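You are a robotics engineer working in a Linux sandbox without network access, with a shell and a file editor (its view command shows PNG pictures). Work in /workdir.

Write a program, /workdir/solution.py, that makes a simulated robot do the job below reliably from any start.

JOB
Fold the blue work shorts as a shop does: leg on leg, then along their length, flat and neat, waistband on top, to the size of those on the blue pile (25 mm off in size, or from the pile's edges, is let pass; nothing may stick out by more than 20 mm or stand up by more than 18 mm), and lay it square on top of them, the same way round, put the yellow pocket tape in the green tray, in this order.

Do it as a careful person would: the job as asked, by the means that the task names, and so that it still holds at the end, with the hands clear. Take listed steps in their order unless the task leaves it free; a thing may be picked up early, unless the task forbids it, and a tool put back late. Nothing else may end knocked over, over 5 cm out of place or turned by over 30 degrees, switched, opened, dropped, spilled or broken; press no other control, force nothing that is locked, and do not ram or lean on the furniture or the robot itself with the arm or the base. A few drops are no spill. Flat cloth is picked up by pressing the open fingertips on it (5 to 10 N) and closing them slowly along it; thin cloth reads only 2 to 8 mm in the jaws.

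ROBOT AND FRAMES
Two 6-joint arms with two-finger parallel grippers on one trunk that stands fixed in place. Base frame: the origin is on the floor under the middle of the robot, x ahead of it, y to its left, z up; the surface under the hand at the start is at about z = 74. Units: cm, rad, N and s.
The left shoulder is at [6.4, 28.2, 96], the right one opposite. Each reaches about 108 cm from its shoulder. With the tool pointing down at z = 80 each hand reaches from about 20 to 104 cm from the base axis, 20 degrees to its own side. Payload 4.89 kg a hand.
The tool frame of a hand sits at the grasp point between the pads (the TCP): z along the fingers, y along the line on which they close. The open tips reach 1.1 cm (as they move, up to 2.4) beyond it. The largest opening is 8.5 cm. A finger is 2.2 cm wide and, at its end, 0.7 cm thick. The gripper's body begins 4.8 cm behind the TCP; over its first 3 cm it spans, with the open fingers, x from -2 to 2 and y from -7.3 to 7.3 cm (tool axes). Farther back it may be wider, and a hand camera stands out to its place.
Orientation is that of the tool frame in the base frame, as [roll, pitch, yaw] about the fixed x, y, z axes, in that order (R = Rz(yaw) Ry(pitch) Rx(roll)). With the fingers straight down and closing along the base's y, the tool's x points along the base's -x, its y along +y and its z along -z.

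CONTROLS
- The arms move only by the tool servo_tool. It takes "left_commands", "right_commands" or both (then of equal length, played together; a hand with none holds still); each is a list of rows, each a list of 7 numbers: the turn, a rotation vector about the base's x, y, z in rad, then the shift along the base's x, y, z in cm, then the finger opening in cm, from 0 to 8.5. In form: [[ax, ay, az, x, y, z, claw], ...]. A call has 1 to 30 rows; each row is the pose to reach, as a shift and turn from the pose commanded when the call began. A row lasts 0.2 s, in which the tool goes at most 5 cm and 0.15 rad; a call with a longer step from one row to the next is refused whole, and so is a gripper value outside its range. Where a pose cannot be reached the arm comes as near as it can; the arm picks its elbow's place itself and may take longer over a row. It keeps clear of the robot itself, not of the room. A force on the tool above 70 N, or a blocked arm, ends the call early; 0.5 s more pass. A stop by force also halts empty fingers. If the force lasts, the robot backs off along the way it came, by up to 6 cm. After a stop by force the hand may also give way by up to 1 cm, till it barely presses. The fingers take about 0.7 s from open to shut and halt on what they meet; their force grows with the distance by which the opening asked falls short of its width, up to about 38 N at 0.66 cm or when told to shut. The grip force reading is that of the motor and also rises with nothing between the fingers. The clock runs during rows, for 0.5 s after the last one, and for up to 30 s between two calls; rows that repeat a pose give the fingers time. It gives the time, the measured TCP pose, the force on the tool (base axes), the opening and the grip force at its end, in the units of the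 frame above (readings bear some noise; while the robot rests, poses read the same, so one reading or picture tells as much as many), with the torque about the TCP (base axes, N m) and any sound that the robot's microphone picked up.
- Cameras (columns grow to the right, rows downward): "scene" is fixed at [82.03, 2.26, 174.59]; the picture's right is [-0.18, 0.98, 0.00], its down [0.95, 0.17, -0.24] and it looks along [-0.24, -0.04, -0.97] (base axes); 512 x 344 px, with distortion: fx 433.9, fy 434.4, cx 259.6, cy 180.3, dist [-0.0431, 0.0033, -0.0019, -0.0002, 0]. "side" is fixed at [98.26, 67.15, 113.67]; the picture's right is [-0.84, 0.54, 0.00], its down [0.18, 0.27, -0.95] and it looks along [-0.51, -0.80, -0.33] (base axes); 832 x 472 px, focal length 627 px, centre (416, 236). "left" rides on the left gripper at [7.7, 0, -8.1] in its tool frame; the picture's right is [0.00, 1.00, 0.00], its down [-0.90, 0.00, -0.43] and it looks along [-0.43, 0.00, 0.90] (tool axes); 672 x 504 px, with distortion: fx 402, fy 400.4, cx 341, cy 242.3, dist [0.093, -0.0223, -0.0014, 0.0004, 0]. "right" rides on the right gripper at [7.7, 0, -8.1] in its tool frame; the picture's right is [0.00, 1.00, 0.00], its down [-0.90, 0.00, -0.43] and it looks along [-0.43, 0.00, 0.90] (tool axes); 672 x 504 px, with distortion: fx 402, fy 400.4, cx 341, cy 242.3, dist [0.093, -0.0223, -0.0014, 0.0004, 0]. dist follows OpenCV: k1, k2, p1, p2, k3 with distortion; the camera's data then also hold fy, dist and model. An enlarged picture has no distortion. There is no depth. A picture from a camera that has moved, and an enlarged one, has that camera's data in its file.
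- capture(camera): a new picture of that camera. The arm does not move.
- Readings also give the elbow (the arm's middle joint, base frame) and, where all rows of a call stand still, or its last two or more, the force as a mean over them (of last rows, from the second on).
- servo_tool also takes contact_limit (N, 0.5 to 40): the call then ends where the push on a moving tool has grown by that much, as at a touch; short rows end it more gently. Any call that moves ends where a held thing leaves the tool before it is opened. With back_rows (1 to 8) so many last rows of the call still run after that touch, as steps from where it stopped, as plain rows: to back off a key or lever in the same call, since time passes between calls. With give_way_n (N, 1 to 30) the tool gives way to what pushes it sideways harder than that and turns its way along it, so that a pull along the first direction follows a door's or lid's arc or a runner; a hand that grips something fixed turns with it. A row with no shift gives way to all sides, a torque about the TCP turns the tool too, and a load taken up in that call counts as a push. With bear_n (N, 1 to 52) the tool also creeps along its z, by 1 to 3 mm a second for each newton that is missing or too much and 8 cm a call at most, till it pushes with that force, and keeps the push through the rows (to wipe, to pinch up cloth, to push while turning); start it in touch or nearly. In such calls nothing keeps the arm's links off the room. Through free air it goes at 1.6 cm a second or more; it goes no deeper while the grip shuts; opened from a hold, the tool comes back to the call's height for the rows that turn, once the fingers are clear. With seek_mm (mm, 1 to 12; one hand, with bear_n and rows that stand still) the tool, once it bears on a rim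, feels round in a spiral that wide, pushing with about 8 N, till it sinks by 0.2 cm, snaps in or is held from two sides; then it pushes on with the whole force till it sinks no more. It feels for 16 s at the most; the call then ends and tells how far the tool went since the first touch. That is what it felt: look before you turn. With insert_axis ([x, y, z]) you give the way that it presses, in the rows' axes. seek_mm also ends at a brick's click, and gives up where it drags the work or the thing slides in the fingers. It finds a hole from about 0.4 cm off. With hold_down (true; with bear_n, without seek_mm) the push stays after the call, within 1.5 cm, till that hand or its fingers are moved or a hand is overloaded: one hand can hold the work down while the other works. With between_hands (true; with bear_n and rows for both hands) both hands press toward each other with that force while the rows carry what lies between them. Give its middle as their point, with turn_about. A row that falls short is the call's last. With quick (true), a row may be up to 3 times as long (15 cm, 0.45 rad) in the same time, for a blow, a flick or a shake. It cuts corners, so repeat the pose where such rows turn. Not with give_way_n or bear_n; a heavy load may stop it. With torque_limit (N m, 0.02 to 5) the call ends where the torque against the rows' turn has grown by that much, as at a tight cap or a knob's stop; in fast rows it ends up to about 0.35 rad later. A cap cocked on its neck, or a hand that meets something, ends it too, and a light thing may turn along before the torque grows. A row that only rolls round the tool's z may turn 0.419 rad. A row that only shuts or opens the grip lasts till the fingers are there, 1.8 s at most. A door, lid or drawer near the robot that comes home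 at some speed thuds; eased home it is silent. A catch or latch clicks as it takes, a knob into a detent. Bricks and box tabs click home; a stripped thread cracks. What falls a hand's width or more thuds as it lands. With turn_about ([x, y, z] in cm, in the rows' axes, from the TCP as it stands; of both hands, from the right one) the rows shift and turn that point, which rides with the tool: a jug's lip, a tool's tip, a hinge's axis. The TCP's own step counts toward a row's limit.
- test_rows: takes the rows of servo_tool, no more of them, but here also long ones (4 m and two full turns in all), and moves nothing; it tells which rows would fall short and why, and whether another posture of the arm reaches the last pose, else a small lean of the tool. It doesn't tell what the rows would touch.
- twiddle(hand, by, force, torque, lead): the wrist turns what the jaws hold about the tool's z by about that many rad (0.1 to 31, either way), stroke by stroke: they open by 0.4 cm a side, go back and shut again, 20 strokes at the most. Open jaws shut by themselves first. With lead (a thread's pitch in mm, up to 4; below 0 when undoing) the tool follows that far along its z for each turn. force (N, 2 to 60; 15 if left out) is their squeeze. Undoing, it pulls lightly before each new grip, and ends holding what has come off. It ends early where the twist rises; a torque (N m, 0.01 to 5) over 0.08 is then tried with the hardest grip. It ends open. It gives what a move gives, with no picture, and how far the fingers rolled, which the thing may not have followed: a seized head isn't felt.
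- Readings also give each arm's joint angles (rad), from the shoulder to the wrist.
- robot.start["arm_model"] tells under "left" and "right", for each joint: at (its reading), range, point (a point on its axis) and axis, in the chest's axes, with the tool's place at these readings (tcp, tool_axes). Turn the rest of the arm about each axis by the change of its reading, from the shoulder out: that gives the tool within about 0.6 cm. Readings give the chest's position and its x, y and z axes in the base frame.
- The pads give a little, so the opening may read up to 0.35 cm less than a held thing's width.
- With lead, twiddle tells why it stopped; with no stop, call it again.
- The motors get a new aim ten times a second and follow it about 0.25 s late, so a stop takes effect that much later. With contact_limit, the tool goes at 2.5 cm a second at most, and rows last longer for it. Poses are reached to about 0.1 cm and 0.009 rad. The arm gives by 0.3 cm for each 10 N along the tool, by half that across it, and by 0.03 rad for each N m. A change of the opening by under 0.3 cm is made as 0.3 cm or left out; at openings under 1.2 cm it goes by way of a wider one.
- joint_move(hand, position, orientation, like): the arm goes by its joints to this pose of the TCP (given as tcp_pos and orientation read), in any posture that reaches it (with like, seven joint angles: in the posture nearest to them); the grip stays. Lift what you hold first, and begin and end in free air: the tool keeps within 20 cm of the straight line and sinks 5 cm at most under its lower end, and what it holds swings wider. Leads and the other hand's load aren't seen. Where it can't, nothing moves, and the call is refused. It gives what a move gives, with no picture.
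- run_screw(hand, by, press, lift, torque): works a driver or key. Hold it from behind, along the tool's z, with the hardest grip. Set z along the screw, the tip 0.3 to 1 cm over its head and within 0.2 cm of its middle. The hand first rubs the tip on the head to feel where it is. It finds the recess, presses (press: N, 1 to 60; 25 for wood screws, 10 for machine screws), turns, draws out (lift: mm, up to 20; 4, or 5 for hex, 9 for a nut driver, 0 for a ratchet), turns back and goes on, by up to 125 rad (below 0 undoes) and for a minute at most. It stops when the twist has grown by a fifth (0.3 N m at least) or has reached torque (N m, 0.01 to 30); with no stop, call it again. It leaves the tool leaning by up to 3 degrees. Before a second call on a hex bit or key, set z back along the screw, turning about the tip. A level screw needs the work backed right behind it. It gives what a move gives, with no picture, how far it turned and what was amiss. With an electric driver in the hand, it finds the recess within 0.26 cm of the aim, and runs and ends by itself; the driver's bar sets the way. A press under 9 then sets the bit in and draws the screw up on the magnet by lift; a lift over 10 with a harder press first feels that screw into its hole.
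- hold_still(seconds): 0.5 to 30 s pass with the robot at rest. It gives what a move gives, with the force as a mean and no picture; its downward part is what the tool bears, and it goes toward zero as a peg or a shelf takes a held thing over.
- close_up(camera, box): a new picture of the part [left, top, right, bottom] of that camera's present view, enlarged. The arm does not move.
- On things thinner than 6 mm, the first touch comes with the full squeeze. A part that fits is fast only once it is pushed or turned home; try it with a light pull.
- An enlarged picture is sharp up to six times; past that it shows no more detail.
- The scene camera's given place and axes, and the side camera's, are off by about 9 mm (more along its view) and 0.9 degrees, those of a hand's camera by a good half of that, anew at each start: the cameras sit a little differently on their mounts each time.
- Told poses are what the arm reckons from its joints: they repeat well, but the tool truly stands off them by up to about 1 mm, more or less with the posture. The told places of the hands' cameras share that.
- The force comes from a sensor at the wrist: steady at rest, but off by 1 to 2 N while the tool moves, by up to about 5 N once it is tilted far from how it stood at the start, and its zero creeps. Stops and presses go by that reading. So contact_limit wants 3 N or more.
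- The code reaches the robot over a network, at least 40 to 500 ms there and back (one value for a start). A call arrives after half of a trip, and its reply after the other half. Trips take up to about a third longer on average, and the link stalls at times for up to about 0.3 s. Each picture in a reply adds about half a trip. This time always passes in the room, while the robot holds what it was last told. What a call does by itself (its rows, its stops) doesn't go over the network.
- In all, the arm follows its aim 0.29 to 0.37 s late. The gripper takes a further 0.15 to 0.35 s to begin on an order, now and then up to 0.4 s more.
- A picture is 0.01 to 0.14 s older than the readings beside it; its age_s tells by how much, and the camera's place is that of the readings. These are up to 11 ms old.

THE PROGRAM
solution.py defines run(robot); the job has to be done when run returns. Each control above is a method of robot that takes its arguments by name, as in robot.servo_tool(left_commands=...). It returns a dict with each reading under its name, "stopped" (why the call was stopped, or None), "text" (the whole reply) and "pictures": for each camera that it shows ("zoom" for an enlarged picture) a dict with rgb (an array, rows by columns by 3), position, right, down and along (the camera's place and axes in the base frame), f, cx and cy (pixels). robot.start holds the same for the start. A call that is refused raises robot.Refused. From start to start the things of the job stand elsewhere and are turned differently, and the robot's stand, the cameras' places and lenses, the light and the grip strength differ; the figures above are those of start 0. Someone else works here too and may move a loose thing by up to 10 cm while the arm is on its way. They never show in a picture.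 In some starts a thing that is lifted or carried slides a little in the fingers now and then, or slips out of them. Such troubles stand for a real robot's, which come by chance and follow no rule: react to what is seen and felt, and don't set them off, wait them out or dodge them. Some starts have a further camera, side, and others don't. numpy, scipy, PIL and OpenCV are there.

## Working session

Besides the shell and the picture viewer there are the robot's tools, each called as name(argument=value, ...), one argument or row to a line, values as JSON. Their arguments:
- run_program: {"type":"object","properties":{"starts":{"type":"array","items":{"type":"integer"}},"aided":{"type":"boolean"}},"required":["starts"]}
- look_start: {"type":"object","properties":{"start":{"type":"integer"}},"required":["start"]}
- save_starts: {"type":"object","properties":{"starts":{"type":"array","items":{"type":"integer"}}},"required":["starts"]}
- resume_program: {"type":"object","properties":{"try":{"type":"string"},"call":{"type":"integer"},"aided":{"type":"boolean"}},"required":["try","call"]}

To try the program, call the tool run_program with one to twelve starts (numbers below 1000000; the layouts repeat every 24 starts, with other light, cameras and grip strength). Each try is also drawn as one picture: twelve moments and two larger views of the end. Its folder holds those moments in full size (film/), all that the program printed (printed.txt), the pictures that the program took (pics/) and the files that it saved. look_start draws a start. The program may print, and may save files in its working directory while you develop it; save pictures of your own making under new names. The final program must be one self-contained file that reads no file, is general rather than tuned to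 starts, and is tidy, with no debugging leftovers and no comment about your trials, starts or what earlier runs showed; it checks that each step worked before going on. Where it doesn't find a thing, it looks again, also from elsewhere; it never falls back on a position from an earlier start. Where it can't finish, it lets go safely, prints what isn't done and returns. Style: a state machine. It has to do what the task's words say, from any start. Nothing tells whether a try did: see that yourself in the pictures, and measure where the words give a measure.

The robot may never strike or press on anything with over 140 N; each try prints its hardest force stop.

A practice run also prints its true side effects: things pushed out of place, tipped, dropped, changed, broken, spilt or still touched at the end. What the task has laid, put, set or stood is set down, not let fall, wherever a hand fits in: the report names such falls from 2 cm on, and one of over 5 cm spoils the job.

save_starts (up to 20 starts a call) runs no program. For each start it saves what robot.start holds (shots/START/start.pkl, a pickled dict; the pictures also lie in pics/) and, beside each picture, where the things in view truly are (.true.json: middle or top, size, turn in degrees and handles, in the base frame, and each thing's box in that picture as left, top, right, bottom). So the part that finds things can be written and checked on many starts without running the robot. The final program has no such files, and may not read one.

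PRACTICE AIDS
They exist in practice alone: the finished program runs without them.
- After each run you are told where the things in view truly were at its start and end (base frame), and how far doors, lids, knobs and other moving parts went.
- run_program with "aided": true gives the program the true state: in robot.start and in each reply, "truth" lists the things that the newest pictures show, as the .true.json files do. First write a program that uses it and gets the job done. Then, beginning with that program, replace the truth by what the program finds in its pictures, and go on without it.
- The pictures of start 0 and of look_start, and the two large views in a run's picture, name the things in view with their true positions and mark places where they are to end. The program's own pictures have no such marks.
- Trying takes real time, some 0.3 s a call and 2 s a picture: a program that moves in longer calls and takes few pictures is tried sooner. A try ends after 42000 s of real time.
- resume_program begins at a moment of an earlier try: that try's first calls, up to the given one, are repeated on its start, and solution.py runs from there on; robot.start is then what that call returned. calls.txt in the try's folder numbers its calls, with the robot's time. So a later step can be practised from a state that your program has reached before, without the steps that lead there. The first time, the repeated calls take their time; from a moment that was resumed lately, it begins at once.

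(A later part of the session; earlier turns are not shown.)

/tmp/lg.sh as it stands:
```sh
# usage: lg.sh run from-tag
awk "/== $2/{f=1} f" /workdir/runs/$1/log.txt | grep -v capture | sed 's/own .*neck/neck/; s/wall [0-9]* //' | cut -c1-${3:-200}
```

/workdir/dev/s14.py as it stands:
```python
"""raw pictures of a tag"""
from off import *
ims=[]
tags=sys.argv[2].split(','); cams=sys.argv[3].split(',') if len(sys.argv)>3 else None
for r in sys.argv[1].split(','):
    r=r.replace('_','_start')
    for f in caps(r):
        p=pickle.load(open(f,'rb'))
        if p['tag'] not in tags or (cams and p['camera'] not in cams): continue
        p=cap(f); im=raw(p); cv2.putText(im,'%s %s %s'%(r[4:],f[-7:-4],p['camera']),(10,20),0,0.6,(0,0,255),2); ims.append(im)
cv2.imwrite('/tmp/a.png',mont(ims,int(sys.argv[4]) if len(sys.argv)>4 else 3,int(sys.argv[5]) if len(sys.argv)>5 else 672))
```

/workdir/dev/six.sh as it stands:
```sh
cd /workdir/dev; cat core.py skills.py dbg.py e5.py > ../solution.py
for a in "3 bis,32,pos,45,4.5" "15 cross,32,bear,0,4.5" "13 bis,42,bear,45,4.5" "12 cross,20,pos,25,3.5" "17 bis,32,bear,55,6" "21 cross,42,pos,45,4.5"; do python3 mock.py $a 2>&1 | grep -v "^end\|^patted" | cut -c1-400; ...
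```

View /tmp/a.png

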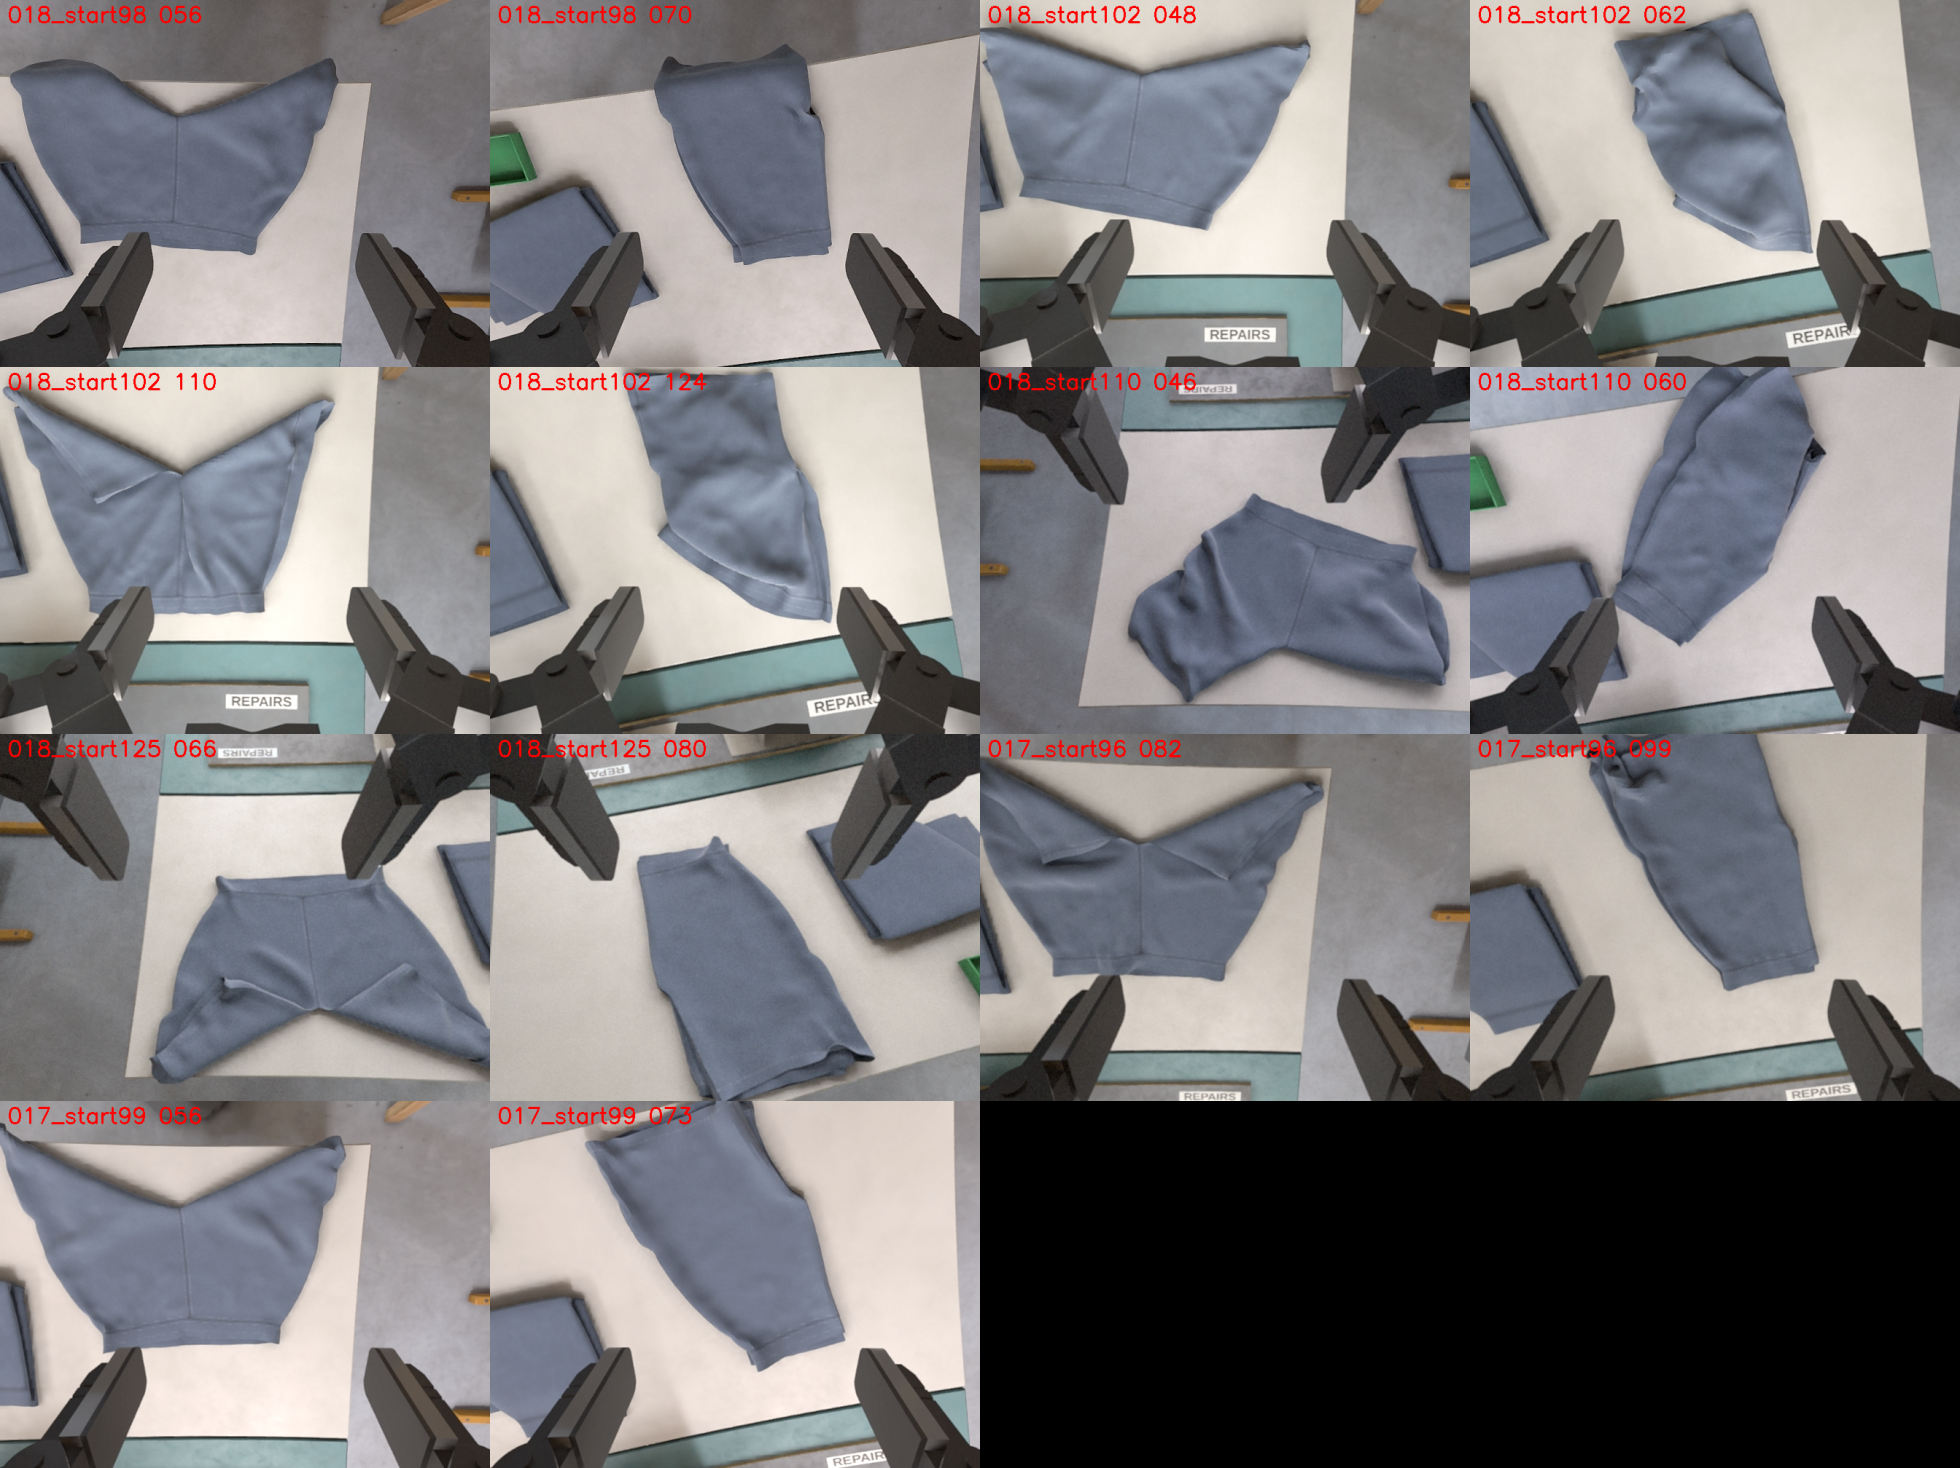

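```bash
cd /workdir/runs; for r in 016_* 017_* 018_*; do echo "=== $r: $(tail -1 $r/printed.txt | cut -c1-20)"; grep -E "^(area|doubled|lacks|final|stack|TROUBLE)" $r/log.txt | sed -e 's/np.float64//g' -e 's/array//g' | cut -c1-250 | grep -v "seam None" | awk '/^doubled/{n++; if(n%2==1) next} {print}' | sed -e 's/ box .*//' -e 's/ lay (.*//' ; done 2>/dev/null | cut -c1-200; cat ../dev/e16.py
```

```text
=== 016_start27: SURVEY CALIBRATE PAR
TROUBLE Trouble("stopped in row 5 (right hand): the force on the tool changed by as much as was asked; the commanded pose now lies on the row's line, as far along as the tool got")
area 1509.0625 seam (([84.6,  5.7]), -11.53137766301273, ([55.1, 11.7]), 30.200000000000003, [[-5.0, -2.8, 3.9, 1.3], [-5.0, -2.8, 2.1, -14.0]])
area 1600.8125 seam (([84.2,  5.3]), -12.432832555591679, ([56.8, 11.3]), 27.999999999999996, [[-0.5, 0.6, 0.0, -0.9], [0.2, 0.5, 0.3, -14.0]])
area 1582.375 seam (([83.2,  4. ]), -12.510971351276526, ([56.1, 10.1]), 27.799999999999994, [[0.3, 0.7, 0.1, -1.4], [0.0, 0.6, 0.4, -14.0]])
area 1471.5625 seam (([80.9,  5.1]), -9.8437224254374, ([54.3,  9.7]), 26.999999999999996, [[-0.3, -1.5, 0.0, 0.3], [0.5, 0.8, -0.1, -14.0]])
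area 1476.1875 seam (([80. ,  3.9]), -11.631623596091462, ([52.8,  9.5]), 27.700000000000003, [[-0.4, 0.2, 0.1, -0.1], [0.7, 0.4, 0.0, -14.0]])
area 1431.6875 seam (([81.7,  6.8]), -2.206096550706602, ([56.5,  7.8]), 25.200000000000006, [[-1.0, 1.7, 0.7, -14.0], [-0.6, 1.2, 6.4, -14.0]])
=== 016_start33: SURVEY CALIBRATE PAR
area 1530.625 seam (([95.7,  9.3]), -13.585529218060298, ([65.6, 16.6]), 31.000000000000004, [[-5.0, -3.0, 2.3, 2.7], [-5.0, -3.4, 3.0, -14.0]])
area 1534.125 seam (([92.5, 19.7]), 11.926350530074384, ([66.5, 14.3]), 26.500000000000004, [[-0.7, 1.1, 1.1, -10.9], [-2.4, 0.8, 0.4, -0.2]])
area 1496.5 seam (([87.4, 25. ]), 21.851363849545404, ([61.3, 14.5]), 28.1, [[0.6, 1.1, -0.8, -14.0], [-1.4, 0.6, 0.9, 0.9]])
area 1145.25 seam (([77.9, 28.2]), 16.888311677720445, ([57.5, 22. ]), 21.300000000000004, [[-5.0, -6.1, -12.0, -14.0], [7.3, 10.8, -12.0, -14.0]])
area 1191.3125 seam (([85. , 15.4]), -0.15803983515810957, ([60.6, 15.4]), 24.4, [[4.8, 2.0, -1.8, -14.0], [-5.0, -3.7, 4.7, -14.0]])
area 1101.75 seam (([85.4, -5.3]), -0.7750472348228157, ([59.1, -5. ]), 26.300000000000004, [[-0.9, 5.8, 8.0, -14.0], [-5.0, -8.8, -12.0, -14.0]])
=== 016_start40: SURVEY CALIBRATE PAR
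TROUBLE Trouble('the tape is not in the fingers')
area 1480.875 seam (([91.1, -0.1]), -13.82680617297012, ([59.6,  7.6]), 32.400000000000006, [[-5.0, -4.8, -2.2, 1.8], [-5.0, -4.1, 1.3, 0.8]])
area 1809.625 seam (([95.7, 15.2]), 3.559975431952489, ([66.6, 13.4]), 29.1, [[0.5, 1.3, 1.7, 1.3], [-0.5, 0.3, 0.5, 0.9]])
doubled [99.2 20.8] 3.607507877989404 C [0.1, 0.0, 74.4] W [-0.2, 16.5, 77.0] [0.5, 17.4, 74.3] H [-45.7, 31.8, 74.2] [-45.3, 30.6, 77.0] top 78.1
doubled [101.1  20.8] -1.4197732767784834 C [-0.4, 1.0, 74.1] W [0.6, 13.5, 76.8] [0.7, 16.7, 74.7] H [-43.6, 35.3, 74.8] [-43.6, 31.9, 76.8] top 77.9
area 1662.0 seam (([95.4,  0.5]), -3.133899725358804, ([69.3,  1.9]), 26.200000000000006, [[-4.9, 0.8, 0.1, -0.5], [-0.4, 1.0, 1.4, 0.9]])
area 1640.9375 seam (([93.4, 14.1]), 2.2816113005277003, ([67., 13.]), 26.400000000000006, [[-3.6, 1.1, 0.5, -0.3], [-0.5, 1.2, 0.6, 0.7]])
doubled [97.9 20. ] -0.8856953871758133 C [-15.7, 15.4, 75.3] W [-9.3, 11.7, 74.4] [-8.7, 14.2, 75.7] H [-42.9, 30.2, 74.2] [-41.4, 28.6, 76.4] top 78.9
=== 016_start45: SURVEY CALIBRATE PAR
area 1428.5 seam (([74.6,  3.6]), -17.64442675280194, ([46.8, 12.5]), 29.2, [[-5.0, -3.3, 0.9, -0.9], [-5.0, -0.8, 3.1, -14.0]])
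area 1521.625 seam (([71.4,  4.9]), -11.966268678294757, ([45.3, 10.4]), 26.700000000000006, [[-0.6, 1.3, 1.3, 2.0], [-1.2, 2.0, 2.5, -14.0]])
area 1449.875 seam (([71.9,  5.1]), -12.703008630968736, ([46.5, 10.9]), 26.000000000000004, [[-2.4, 1.2, 1.4, 1.5], [-0.2, 1.7, 2.1, -14.0]])
area 1388.3125 seam (([69.7,  3.3]), -16.986723840867633, ([45.8, 10.6]), 25.0, [[-1.1, 1.1, 0.8, 0.5], [2.7, 3.9, -1.0, -14.0]])
area 1248.25 seam (([64.9,  0.7]), -4.735129521261045, ([42.6,  2.5]), 22.3, [[5.4, 9.2, 8.0, -14.0], [-5.0, -2.1, -7.1, -14.0]])
area 989.5 seam (([67.4, -2.2]), -17.40811376373371, ([46.8,  4.2]), 21.6, [[-5.0, -6.5, -3.9, -14.0], [-2.3, -0.2, -12.0, -14.0]])
area 1347.1875 seam (([69.6, 11.1]), 3.1200259881215127, ([46.3,  9.8]), 23.3, [[-0.5, 1.8, 4.1, -14.0], [0.0, 1.8, 2.1, -14.0]])
=== 016_start72: SURVEY CALIBRATE PAR
area 1488.0625 seam (([87. ,  2.6]), -19.657851377502723, ([60.1, 12.1]), 28.500000000000007, [[-3.0, -2.0, 0.4, 0.8], [-5.0, 0.9, 2.8, -14.0]])
area 1405.0 seam (([83.9,  6.2]), -19.945745384225155, ([60.9, 14.5]), 24.499999999999996, [[0.0, 0.8, 0.6, 0.5], [0.4, 0.0, 0.4, -14.0]])
area 1299.0 seam (([80.7,  4.2]), -25.71495644226652, ([59.9, 14.2]), 23.10000000000001, [[0.5, 0.7, -0.1, -0.7], [0.1, 2.8, -12.0, -14.0]])
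area 1287.4375 seam (([80.7,  4.7]), -9.705732664917921, ([57.6,  8.7]), 23.4, [[3.8, 6.5, 6.7, -14.0], [-5.0, -5.1, -3.0, -14.0]])
area 1271.0 seam (([79.9,  5. ]), -8.005171725244209, ([56.6,  8.3]), 23.500000000000007, [[4.1, 7.1, 7.9, -14.0], [-5.0, -5.4, -3.0, -14.0]])
area 1542.5 seam (([89.4,  7.6]), -6.497173800177325, ([62.9, 10.6]), 26.7, [[0.1, 0.3, -0.3, -0.9], [-0.1, -0.2, -0.1, -14.0]])
=== 016_start79: SURVEY CALIBRATE PAR
area 985.125 seam (([87.5,  2.9]), -42.47000094738982, ([72.3, 16.8]), 20.599999999999998, [[-2.8, 1.6, -6.8, -14.0], [-2.9, -3.3, 3.9, -14.0]])
area 954.8125 seam (([73.2,  8.1]), -42.520058702509225, ([64.5, 16. ]), 11.799999999999995, [[13.3, -8.8, -12.0, -14.0], [-0.1, -8.8, -12.0, -14.0]])
area 1238.4375 seam (([86.5, -2.6]), -45.66095055893862, ([67.9, 16.4]), 26.599999999999994, [[-1.3, 1.1, 1.0, -14.0], [-5.0, -5.7, -6.8, -14.0]])
area 861.75 seam (([86.5, -2.6]), -45.66095055893862, ([67.9, 16.4]), 26.599999999999994, [[-5.0, -0.7, 4.1, -14.0], [-5.0, -8.8, -6.7, -14.0]])
=== 017_start101: SURVEY CALIBRATE PAR
area 1455.625 seam (([91.2,  8.5]), -7.481934508951136, ([64.8, 12. ]), 26.599999999999998, [[-10.9, 2.0, 5.2], [-0.8, 1.7, 4.4]], 'band', 3.874999999999995)
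area 1446.25 seam (([100.7,  -4.5]), 0.0, ([62.5, -4.5]), 38.2, [[-10.9, -2.1, 0.5], [-10.9, -14.8, -15.3]], 'band', 5.3)
area 1734.1875 seam (([101.3,  17.6]), 3.512039845822361, ([72.7, 15.9]), 28.700000000000003, [[-0.4, -0.5, -0.2], [-0.2, 1.2, 2.1]], 'band', 5.499999999999994)
TROUBLE Trouble('stopped in row 22 (right hand): the force on the tool passed its limit at 70 N (the readings are from after the stop); the commanded pose is now the measured one')
doubled [100.6  19.6] -19.73790538690159 C [-9.1, 17.7, 75.0] W [-1.7, 15.9, 74.1] [-5.2, 14.9, 75.0] H [-35.5, 26.5, 74.1] [-38.5, 32.5, 70.1] top 79.1
lacks 5.319303512573242 beyond (4.6968994140625, ([60. , -0.5])) pile [ 75.2 -17.6] 5.980576661270447
area 979.1875 seam (([101.3,  17.6]), 3.512039845822361, ([72.7, 15.9]), 28.700000000000003, [[-10.9, -14.8, -16.1], [-10.9, -8.7, -8.2]], 'band', 5.3) lay None
area 1177.5625 seam (([80.6, 10. ]), -4.161438753757079, ([58.3, 11.7]), 22.399999999999995, [[-10.9, 3.8, -0.9], [5.5, 0.3, -15.2]], 'band', 5.3)
area 1336.625 seam (([95.4, 12.4]), -45.151645980402265, ([78.7, 29.2]), 23.700000000000003, [[-10.9, -14.8, -17.0], [8.7, 11.2, 7.4]], 'band', 5.3)
=== 017_start104: SURVEY CALIBRATE CAL
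TROUBLE Trouble('an arm fell short')
TROUBLE Trouble('an arm fell short')
TROUBLE Trouble('an arm fell short')
TROUBLE Trouble('an arm fell short')
TROUBLE Trouble('an arm fell short')
TROUBLE Trouble('an arm fell short')
TROUBLE Trouble('an arm fell short')
=== 017_start107: SURVEY CALIBRATE PAR
area 1535.75 seam (([81. ,  4.1]), 0.3917803386164209, ([51.8,  3.9]), 29.2, [[-8.8, -1.2, 4.5], [-1.4, -0.3, 1.6]], 'band', 4.749999999999997)
area 1513.8125 seam (([75.1,  2.9]), -9.927481306971469, ([47. ,  7.8]), 28.499999999999996, [[-0.3, 0.0, 0.8], [0.3, 0.4, 4.1]], 'band', 5.749999999999995)
doubled [84.4 16.6] -18.778857644220444 C [-3.8, 18.6, 74.1] W [-0.6, 12.9, 74.1] [-6.9, 10.5, 75.7] H [-28.0, 31.8, 75.4] [-33.2, 36.3, 75.9] top 79.2
lacks 9.314504623413086 beyond (8.74224853515625, ([47. , -8.8])) pile [ 50.7 -28.3] 4.4316011610877695
area 1013.9375 seam (([75.1,  2.9]), -9.927481306971469, ([47. ,  7.8]), 28.499999999999996, [[-0.2, -6.1, -11.9], [-10.9, -12.2, -10.2]], 'band', 5.3) lay None
area 1646.5625 seam (([80. , 11.2]), 1.6548200291477815, ([50.6, 10.3]), 29.400000000000002, [[-0.3, -0.5, 0.6], [-2.6, -1.3, 1.0]], 'band', 4.125)
area 1673.5 seam (([78.1, 13. ]), 4.5796493825913185, ([49. , 10.6]), 29.200000000000003, [[-0.2, -0.1, 1.0], [-2.4, -0.7, 1.3]], 'band', 4.249999999999991)
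doubled [87.4 23.6] 4.711257312657074 C [-0.3, 1.2, 75.2] W [-0.9, 19.2, 74.8] [-0.7, 16.4, 76.5] H [-43.6, 28.9, 78.0] [-44.4, 25.9, 76.2] top 78.7
lacks 1.6363486051559448 beyond (2.049224853515625, ([53.8, -9.8])) pile [ 50.7 -28.4] 4.505961927897999
TROUBLE Trouble('an arm fell short')
=== 017_start109: SURVEY CALIBRATE PAR
area 1532.0 seam (([86.1,  5.4]), -6.624690129950967, ([53.7,  9.1]), 32.60000000000001, [[-10.9, -4.5, 4.3], [-10.9, -2.8, 0.6]], 'band', 5.2500000000000036)
area 1430.75 seam (([90. ,  1.4]), 0.0, ([51.8,  1.4]), 38.2, [[-10.9, -7.0, -8.7], [-10.9, -13.3, -11.7]], 'band', 5.3)
area 1536.0 seam (([85.1, 17.3]), 5.454331479761964, ([57.6, 14.7]), 27.70000000000001, [[-9.9, -3.5, -4.3], [-1.5, 1.0, 1.9]], 'band', 4.874999999999989)
area 1621.0 seam (([81.9,  2.3]), -15.08551281219972, ([55.3,  9.5]), 27.499999999999996, [[0.1, 1.0, 1.5], [0.5, 6.3, 5.0]], 'band', 3.7499999999999885)
area 1698.75 seam (([85.9,  9.4]), -5.652524080763113, ([57.8, 12.2]), 28.2, [[0.2, 0.6, 1.4], [0.3, 0.4, 1.1]], 'band', 3.7499999999999947)
area 1694.6875 seam (([88.9,  8.9]), -4.756463377345182, ([60.5, 11.2]), 28.499999999999993, [[0.6, 0.7, 1.2], [0.1, 0.1, 0.4]], 'band', 4.000000000000002)
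doubled [93.8 27.6] 3.3584956651026125 C [-0.7, 0.3, 75.9] W [-0.1, 17.6, 74.1] [-1.6, 18.7, 76.0] H [-46.8, 27.9, 76.2] [-42.3, 31.2, 75.2] top 77.2
lacks 1.531861662864685 beyond (2.196899890899658, ([53.2, -6.2])) pile [ 73.7 -17.9] -9.017253978201097
=== 017_start96: SURVEY CALIBRATE PAR
area 1507.3125 seam (([88.2,  6.3]), -13.572500672001105, ([59.5, 13.2]), 29.500000000000004, [[-6.6, -3.3, 3.1], [-7.8, -0.4, 2.9]], 'band', 3.2500000000000115)
area 1528.375 seam (([98.2, 10.6]), 14.036243467926482, ([61. ,  1.3]), 38.300000000000004, [[-10.9, -9.4, -8.6], [-10.9, -13.7, -12.5]], 'band', 5.3)
area 1647.0 seam (([93.7, 14.8]), -1.3344404676451755, ([65.9, 15.4]), 27.799999999999994, [[-1.0, -0.7, -0.3], [0.3, 0.2, 1.2]], 'band', 4.000000000000005)
area 1724.8125 seam (([93.9, 12. ]), -3.09220998139498, ([65.3, 13.5]), 28.599999999999998, [[-0.6, -0.1, 0.6], [-1.1, 0.1, 1.6]], 'band', 4.3750000000000036)
TROUBLE Trouble('an arm fell short')
doubled [97.3 29.9] 3.6754126702168275 C [-0.2, 1.0, 74.4] W [-0.9, 18.4, 76.6] [-0.3, 18.5, 74.6] H [-45.5, 29.3, 75.5] [-44.9, 25.6, 76.0] top 77.9
lacks 1.0341781377792358 beyond (0.699999988079071, ([56., 24.])) pile [ 69.9 -18.4] 4.810719602250202
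=== 017_start99: SURVEY CALIBRATE PAR
area 1478.3125 seam (([85.1, 14.3]), -3.99432426850911, ([56.3, 16.4]), 28.900000000000002, [[-7.6, -3.5, 3.2], [-10.9, 0.6, 4.6]], 'band', 5.3)
area 1736.5625 seam (([86.7, 14.6]), 2.4410796549080285, ([57.5, 13.3]), 29.200000000000006, [[-0.2, 1.1, 2.0], [-1.0, 0.7, 1.9]], 'band', 5.000000000000006)
TROUBLE Trouble('an arm fell short')
doubled [94.  27.9] 5.311385507919953 C [-0.2, 0.9, 74.5] W [-0.4, 17.7, 77.1] [-0.6, 18.4, 74.7] H [-46.8, 29.0, 74.1] [-46.8, 30.5, 76.6] top 78.4
lacks 1.6808485984802246 beyond (2.098449945449829, ([65., -5.])) pile [ 72. -19.] 0.04809498750171315
=== 018_start102: SURVEY CALIBRATE PAR
area 1460.1875 seam (([72.7,  6.7]), -8.423818560837926, ([43.1, 11.1]), 29.9, [[-4.8, 2.7, 7.4], [-8.2, -6.3, -4.1]], 'band', 5.749999999999989)
area 1567.9375 seam (([71. ,  6.4]), -11.31111238884563, ([42.8, 12. ]), 28.70000000000001, [[0.1, 1.0, 2.0], [-0.3, -0.7, 0.9]], 'band', 5.624999999999998)
doubled [78.7 32.4] 2.600848753725511 C [-9.9, 18.3, 74.4] W [-5.8, 16.9, 74.1] [-6.6, 12.6, 74.1] H [-37.9, 21.7, 75.7] [-41.7, 25.8, 75.2] top 79.3
lacks 6.10351037979126 beyond (1.75, ([80.5, 31.2])) pile [ 42.4 -21.2] 10.877514163030327
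area 946.8125 seam (([71. ,  6.4]), -11.31111238884563, ([42.8, 12. ]), 28.70000000000001, [[7.2, 1.1, -3.4], [-10.9, -14.8, -17.0]], 'band', 4.0) lay None
area 1592.75 seam (([80.6, 13.7]), -0.5897355356492229, ([52., 14.]), 28.600000000000005, [[-3.0, -2.5, -2.3], [-0.5, -1.5, -0.6]], 'band', 3.2500000000000018)
area 1579.4375 seam (([76.4, 16.2]), 0.16992559554449405, ([47.7, 16.1]), 28.699999999999996, [[-4.2, -3.1, -3.2], [-0.3, -0.5, 0.8]], 'band', 3.500000000000007)
area 1624.9375 seam (([77.7, 16.2]), 0.6553712777238034, ([49. , 15.9]), 28.700000000000003, [[-3.2, -2.9, -2.6], [0.5, 0.0, 0.7]], 'band', 3.500000000000006)
TROUBLE Trouble('an arm fell short')
area 1624.625 seam (([77.6, 16.3]), 1.2194971643088142, ([49. , 15.6]), 28.700000000000003, [[-2.9, -2.6, -2.4], [0.7, -0.4, 0.5]], 'band', 3.499999999999994)
doubled [79.2 32.2] -0.8511072134710577 C [1.0, 3.4, 74.7] W [-3.0, 14.6, 74.2] [-9.1, 19.6, 75.0] H [-46.7, 27.9, 76.5] [-42.7, 20.4, 74.4] top 78.5
lacks 5.745669364929199 beyond (3.6453495025634766, ([59.5,  3.8])) pile [ 42.4 -21.2] 10.837775110872883
area 1044.875 seam (([77.6, 16.3]), 1.2194971643088142, ([49. , 15.6]), 28.700000000000003, [[-2.7, -5.6, -8.3], [-10.9, -14.8, -14.7]], 'band', 4.0) lay None
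area 972.25 seam (([58.9, 13.7]), 8.054850446177136, ([38.5, 10.9]), 20.6, [[5.8, 4.1, -17.0], [-10.9, -2.5, -4.1]], 'band', 4.0)
area 725.375 seam (([58.9, 13.7]), 8.054850446177136, ([38.5, 10.9]), 20.6, [[6.1, 3.5, -17.0], [-10.9, -14.8, -6.1]], 'band', 4.0)
=== 018_start103: SURVEY CALIBRATE PAR
area 954.3125 seam (([75.7, -0.9]), -73.7171373477649, ([70.2, 17.9]), 19.6, [[-2.5, -1.9, 3.7], [-1.9, -0.5, -17.0]], 'band', 4.500000000000001)
TROUBLE Trouble('not all the things are in view')
TROUBLE Trouble('not all the things are in view')
TROUBLE Trouble('not all the things are in view')
TROUBLE Trouble('not all the things are in view')
TROUBLE Trouble('not all the things are in view')
TROUBLE Trouble('not all the things are in view')
TROUBLE Trouble('not all the things are in view')
=== 018_start110: SURVEY CALIBRATE PAR
area 1566.625 seam (([92.9, 11.1]), -21.414638089947108, ([66. , 21.6]), 28.899999999999988, [[-1.5, 0.9, 0.1], [-0.9, 2.0, 1.1]], 'band', 5.500000000000003)
doubled [104.    5.2] -52.74795532825063 C [-0.7, 0.8, 75.8] W [-3.2, 18.9, 76.2] [0.8, 17.3, 74.7] H [-44.9, 30.2, 71.9] [-50.0, 23.6, 76.1] top 77.8
lacks 2.9100100994110107 beyond (2.6492247581481934, ([58., 32.])) pile [80.5 -8.9] 2.5469520126664804
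=== 018_start125: SURVEY CALIBRATE PAR
area 1545.6875 seam (([94.4,  8.3]), -5.4531144473697335, ([65.5, 11.1]), 29.000000000000007, [[-5.1, -0.5, 4.2], [-0.4, -0.3, 0.8]], 'band', 5.500000000000006)
area 1541.0625 seam (([91.6, 15.3]), 19.62451400281308, ([82.2, 12. ]), 9.999999999999993, [[7.5, 4.9, 1.4], [1.6, -4.8, -11.3]], 'band', 4.0)
area 1669.375 seam (([96.2, 15.6]), 2.026131974961203, ([67.8, 14.6]), 28.39999999999999, [[-0.7, 0.6, 1.9], [-1.0, 0.5, 1.5]], 'band', 4.5)
doubled [105.4  21.6] -0.8095755725624821 C [0.7, 1.2, 74.2] W [0.8, 17.6, 75.6] [-0.4, 18.7, 74.7] H [-43.6, 23.6, 74.1] [-45.9, 29.2, 76.0] top 77.5
lacks 1.4664231538772583 beyond (1.75, ([107.,   5.])) pile [ 75.2 -18. ] 6.489423786221835
=== 018_start128: SURVEY CALIBRATE PAR
area 952.0 seam (([76.8, -0.2]), -66.16532881937768, ([70. , 15.4]), 17.0, [[-1.3, -0.7, -17.0], [-10.8, 1.1, -17.0]], 'band', 4.249999999999995)
area 531.9375 seam (([76.8, -0.2]), -66.16532881937768, ([70. , 15.4]), 17.0, [[-10.9, -14.8, -5.0], [-10.9, 2.6, -17.0]], 'band', 4.0)
area 819.0 seam (([76.8, -0.2]), -66.16532881937768, ([70. , 15.4]), 17.0, [[-10.9, -2.4, 5.4], [3.5, -1.0, -17.0]], 'band', 4.0)
area 900.25 seam (([83.4, 10.1]), -48.81407483429037, ([72.4, 22.7]), 16.700000000000006, [[9.8, 0.3, -17.0], [13.0, -6.6, -17.0]], 'band', 4.000000000000007)
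area 1000.375 seam (([85.6,  8.5]), -42.13799451346571, ([69.3, 23.2]), 22.0, [[-0.7, 2.8, -6.0], [-2.7, -1.8, 5.5]], 'band', 3.749999999999999)
=== 018_start98: SURVEY CALIBRATE PAR
area 1254.0625 seam (([93.2, 22.6]), -6.926448477917959, ([70.6, 25.3]), 22.800000000000004, [[-1.5, 0.5, 2.3], [-1.7, 1.3, 5.2]], 'band', 2.8749999999999902)
area 1592.0625 seam (([96.7, 18.4]), -6.440827936287428, ([68.1, 21.6]), 28.800000000000008, [[-0.5, 0.2, 1.8], [-0.7, 0.5, 1.6]], 'band', 5.499999999999991)
doubled [98.  33.3] -0.014560635872648772 C [0.4, 1.0, 74.1] W [-0.7, 17.3, 76.1] [-0.4, 18.7, 74.5] H [-35.4, 26.2, 63.9] [-40.4, 26.7, 63.5] top 77.3
lacks 1.5086807012557983 beyond (0.3499999940395355, ([81.8,  9. ])) pile [ 76.  -11.5] 17.059819012304388
class Dev(Logged):
    CAP = 250.0
    MOST_STACKINGS = 1
    def __init__(s, robot):
        super().__init__(robot); old = s.hands.check_holds; s.n = 0
        def check(hands=HANDS):
            if s.spy.tag == 'LAY_DOUBLED' and s.hands.tips()['left'][2] > 90: s.snap('side', 'scene')
            old(hands)
        s.hands.check_holds = check
    def low(s, eye, target):
        old = s.spy.tag; s.spy.tag = 'low'
        try:
            goal = gaze(eye, target)
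            hand = first(h for h in HANDS if s.body.arm[h].reaches(goal.pos, goal.rot))
            if hand: s.hands.look({hand: goal})
        except Trouble as e: log('no low view', e)
        s.snap('side'); s.spy.tag = old
    def step(s, state):
        if state in (State.FOLD, State.FLING, State.STACK, State.SMOOTH, State.LAY_DOUBLED, State.CHECK_LEGS, State.LEG_ON_LEG): s.CAP += 14
        nxt = super().step(state)
        if state is State.FOLD: log('skew', s.skew); print('skew %.1f' % s.skew)
        if state in (State.FLING, State.STACK, State.SMOOTH): log('on pile', s.own(s.scene.pile)); print(state.name, s.swings, nxt.name, s.own(s.scene.pile)[:120])
        if state is State.STACK: s.snap('scene', 'side')
        if state is State.CHECK_LEGS: print('doubled', nxt.name, s.own(s.doubled)[:120])
        if state is State.CHECK_STACK:
            log('truth', s.spy.truth); P = s.scene.pile
            s.low(at(P.place((-2.0, -36.0)), TABLE_Z + 16.0), at(P.place((12.0, 10.0)), PILE_TOP))
        return nxt
def run(robot): Dev(robot).run()
```

```bash
cd /workdir/dev; python s14.py 018_103,018_128 INSPECT,trouble left,scene 5 390; grep -E "^mount" ../runs/018_start103/log.txt ../runs/018_start128/log.txt | cut -c1-330; sh /tmp/lg.sh 018_start103 SPREAD 170 | head -50
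```

```text
../runs/018_start103/log.txt:mount {'left': [0.51, -0.3, -0.03, 0.36, -0.43, 0.1], 'right': [-0.08, -0.14, 0.21, -0.13, -0.47, -0.09]} pile [ 56.7 -11.9] -33.047432618142466 tray [ 42.2 -15.1] 45.0 tape [89.8 21.2] table [ 79.3 -10.4] -45.25409698486328 [31. 55.]
../runs/018_start128/log.txt:mount {'left': [0.08, -0.0, -0.24, 0.03, 0.32, 0.3], 'right': [0.36, -0.15, 0.28, -0.41, -0.09, 0.08]} pile [ 58.7 -14.2] -36.44790501562176 tray [ 42.  -15.3] 45.0 tape [92.  33.5] table [ 79.4 -10.4] -44.757225036621094 [31.2 54.8]
== SPREAD
  #33 rows 13 t 65.4  L [ 78.5  36.  126.7] F[ 0.6 -0.6 -1.1] o0.48 R [ 52.9  10.7 126.6] F[ 2.3 -0.1 -0.4] o0.41
       neck [59.9, 13.3, 93.2] top 126.7 open 0.15
  #34 rows 12 t 67.2 stopped in row 3 (left hand): the force on the tool changed by as much as was asked; the commanded pose now li L [ 79.5  37.  126.7] F[-1.9 -1.9 -1.4
       neck [63.3, 15.1, 94.8] top 126.7 open 0.17
  #35 rows 15 t 71.1  L [84.3 31.2 77.8] F[ 0.  -1.5  1.4] o0.48 R [57.7  4.8 77.7] F[ 1.2 -0.2  0.7] o0.41
       neck [72.9, -1.4, 74.3] top 78.9 open 0.39
  #36 rows 7 t 73.3  L [84.4 31.3 84. ] F[ 0.7 -1.   0.3] o4.01 R [57.8  4.8 84.2] F[ 0.8 -0.3  0.3] o4.01
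       neck [72.9, -1.4, 74.3] top 79.0 open 0.4
== INSPECT
  #37 rows 7 t 75.5  L [ 71.7  21.4 122.3] F[ 0.4 -1.   0.2] o8.53 R [ 72.  -14.2 122.2] F[ 0.3  0.7 -0.5] o8.53
       neck [72.9, -1.4, 74.3] top 79.0 open 0.4
  #40 rows 3 t 77.8  L [ 66.3  27.9 128.6] F[ 0.5 -1.4 -0.1] o8.53 R [ 63.7  -8.7 127.6] F[ 0.   0.1 -0.4] o8.53
       neck [72.9, -1.4, 74.3] top 79.0 open 0.4
area 954.3125 seam (array([75.7, -0.9]), -73.7171373477649, array([70.2, 17.9]), 19.6, [[-2.5, -1.9, 3.7], [-1.9, -0.5, -17.0]], 'band', 4.500000000000001) lay (array([71
== REGRIP
  #43 rows 11 t 82.9  L [95.4 26.6 76.7] F[-0.2 -0.8  0.9] o4.52 R [62.7 -3.2 77. ] F[-0.3  0.9  6.2] o4.56
       neck [72.9, -1.4, 74.3] top 78.8 open 0.4
  #44 rows 13 t 86.3  L [95.6 26.6 76.6] F[ 1.  -1.4  5.1] o0.65 R [62.8 -3.2 77. ] F[ 0.7 -0.9  6.7] o0.31
       neck [72.7, -1.5, 74.3] top 78.7 open 0.39
  #45 rows 3 t 88.4  L [94.7 25.9 80.3] F[ 0.2 -0.6 -0.3] o0.48 R [63.3 -2.5 80.3] F[ 0.4 -0.2 -0.4] o0.31
       neck [72.8, -1.5, 74.3] top 81.4 open 0.38
== SPREAD
  #46 rows 13 t 92.8  L [ 81.8  40.  126.7] F[ 0.6  0.2 -0.5] o0.48 R [ 49.1  12.8 126.7] F[ 2.  -0.7 -0.4] o0.27
       neck [57.8, 16.1, 97.7] top 127.4 open 0.21
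  #47 rows 9 t 96.6 stopped in row 9 (left hand): the force on the tool changed by as much as was asked; the commanded pose now li L [ 85.8  44.3 126.8] F[-2.7 -1.8 -0.3]
     ! left hand out of reach, approached as far as the arm can: row 9 (row 9: joint 3 at its end (1 is at the shoulder); short by 1.6 cm and 0.0 rad)
       neck [55.3, 16.4, 100.1] top 127.5 open 0.17
  #48 rows 15 t 100.6  L [91.5 37.  77.6] F[ 0.6 -1.4  1.5] o0.44 R [50.5  2.9 77.7] F[1.4 0.2 1.6] o0.27
       neck [61.9, 9.0, 74.2] top 78.9 open 0.27
  #49 rows 7 t 102.8  L [91.7 37.  84. ] F[-0.1 -0.2  0.6] o4.05 R [50.5  3.  84.1] F[-0.1  0.4  0.1] o4.01
       neck [59.2, 13.9, 2.8] top 41.7 open 0.21
== INSPECT
  #50 rows 8 t 105.2  L [ 70.3  22.2 122.2] F[ 0.8 -0.1  0. ] o8.53 R [ 70.8 -13.6 122.2] F[-0.2  0.3  0.3] o8.53
       neck [59.4, 13.3, 0.9] top 8.0 open 0.3
  #53 rows 2 t 108.0  L [ 71.7  18.9 126.6] F[ 0.7 -1.1  0. ] o8.53 R [ 71.7 -18.4 126.5] F[ 0.9  0.  -0.3] o8.53
       neck [59.4, 13.3, 0.9] top 8.0 open 0.3
  #56 rows 2 t 110.9  L [ 65.3  19.6 130.5] F[ 0.7 -0.3  0. ] o8.53 R [ 65.3 -19.6 130.5] F[ 0.1 -0.1  0.1] o8.53
       neck [59.4, 13.3, 0.9] top 8.0 open 0.3
== SURVEY
  #59 rows 4 t 113.2  L [ 46.1  27.  128. ] F[ 0.1 -0.9  0. ] o8.53 R [ 46.2 -27.  128.1] F[-0.5  0.  -0.4] o8.53
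       neck [59.4, 13.3, 0.9] top 8.0 open 0.3
  #62 rows 3 t 115.0  L [ 58.2  27.  134. ] F[0.6 0.2 0.8] o8.53 R [ 58.1 -27.  133.9] F[ 0.7 -0.3  0.8] o8.53
       neck [59.4, 13.3, 0.9] top 8.0 open 0.3
  #65 rows 4 t 119.5  L [ 50.2  48.  130. ] F[ 1.1 -0.7  0.9] o8.53 R [ 50.1 -48.  130. ] F[0.9 0.4 0.2] o8.53
       neck [59.4, 13.3, 0.9] top 8.0 open 0.3
  #68 rows 5 t 125.7  L [ 72.1  20.  130. ] F[0.7 0.1 1.5] o8.53 R [ 72.2 -20.  130. ] F[1.5 0.2 0.6] o8.53
       neck [59.4, 13.3, 0.9] top 8.0 open 0.3
TROUBLE Trouble('not all the things are in view')
== trouble
```

View /tmp/a.png

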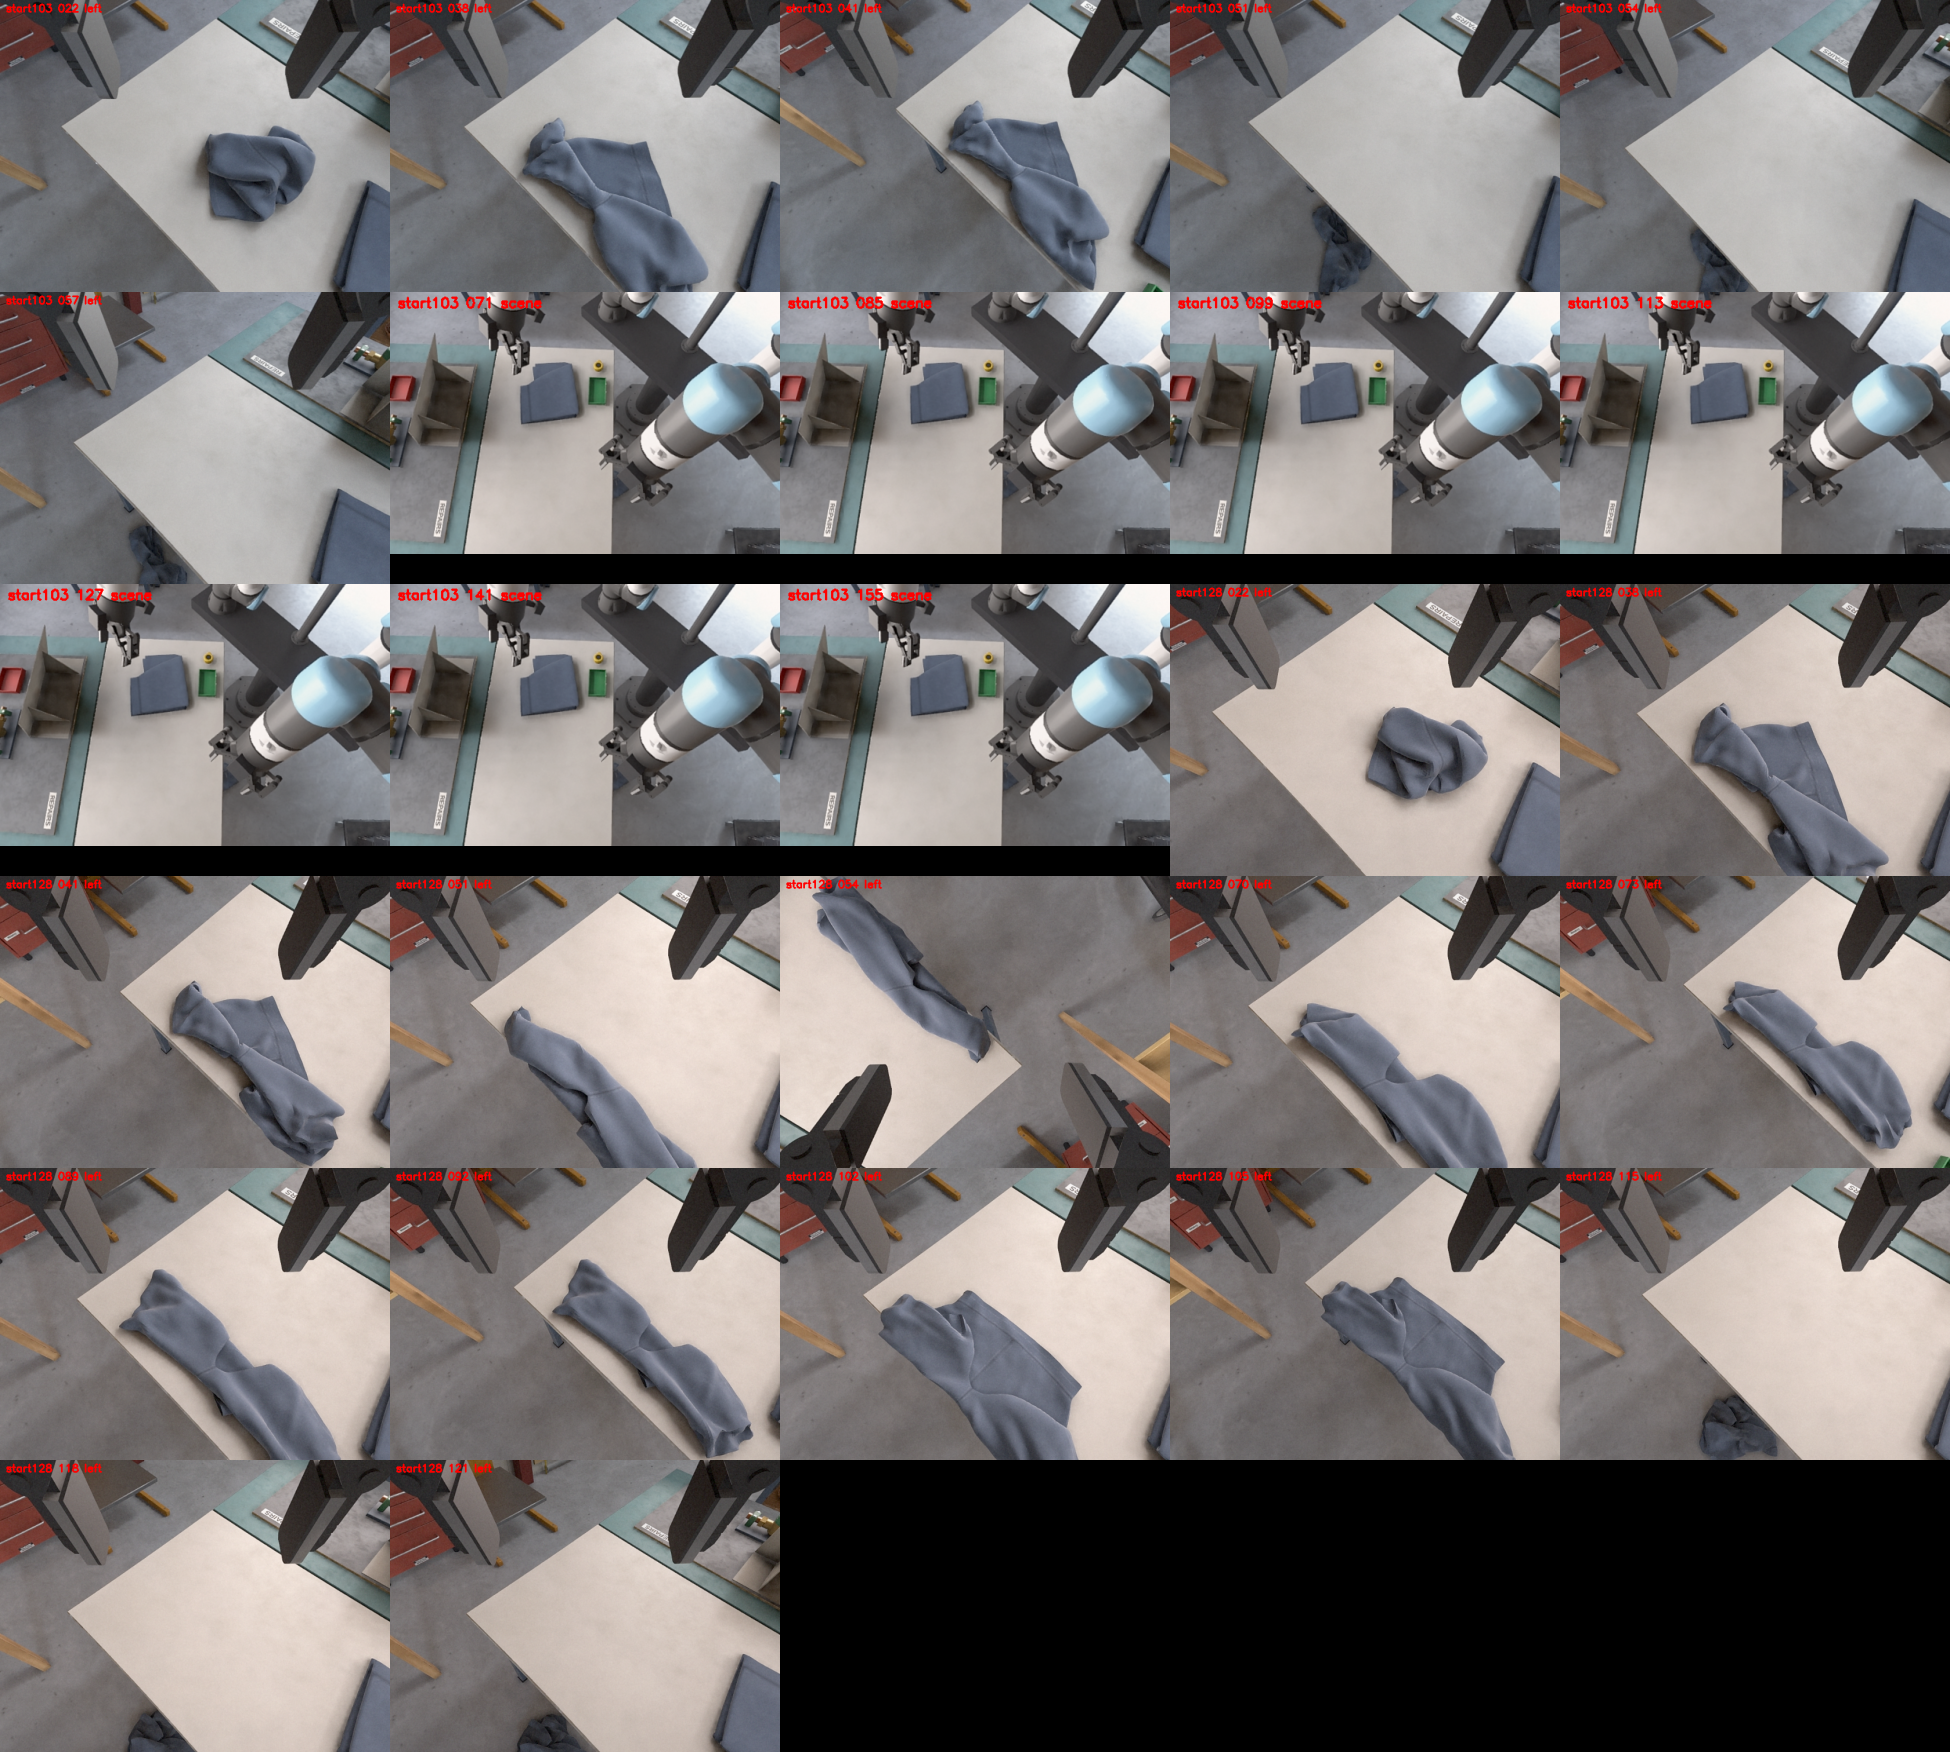

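```bash
cd /workdir/dev; ls -t | head -40; grep -l -i "chain\|pendul" *.py /tmp/*.py 2>/dev/null
```

```text
s18.py
x1.py
job.py
job_e16.py
core_e16.py
core.py
all.sh
e16.py
mock.py
s17.py
s16.py
s15.py
s14.py
r15.py
job_e15.py
core_e15.py
s13.py
ideal.py
e15.py
s12.py
dbg.py
s11.py
chain6.py
chain5.py
chain4.py
s10.py
s9.py
job_e14.py
core_e14.py
f1.py
s8.py
e14.py
maps.py
job_e13.py
core_e13.py
e13.py
job_e13a.py
core_e13a.py
s7.py
s6.py
chain3.py
chain4.py
chain5.py
chain6.py
core.py
core_e11.py
core_e12.py
core_e13.py
core_e13a.py
core_e14.py
core_e15.py
core_e16.py
core_e4.py
core_e5.py
/tmp/core_keep.py
```

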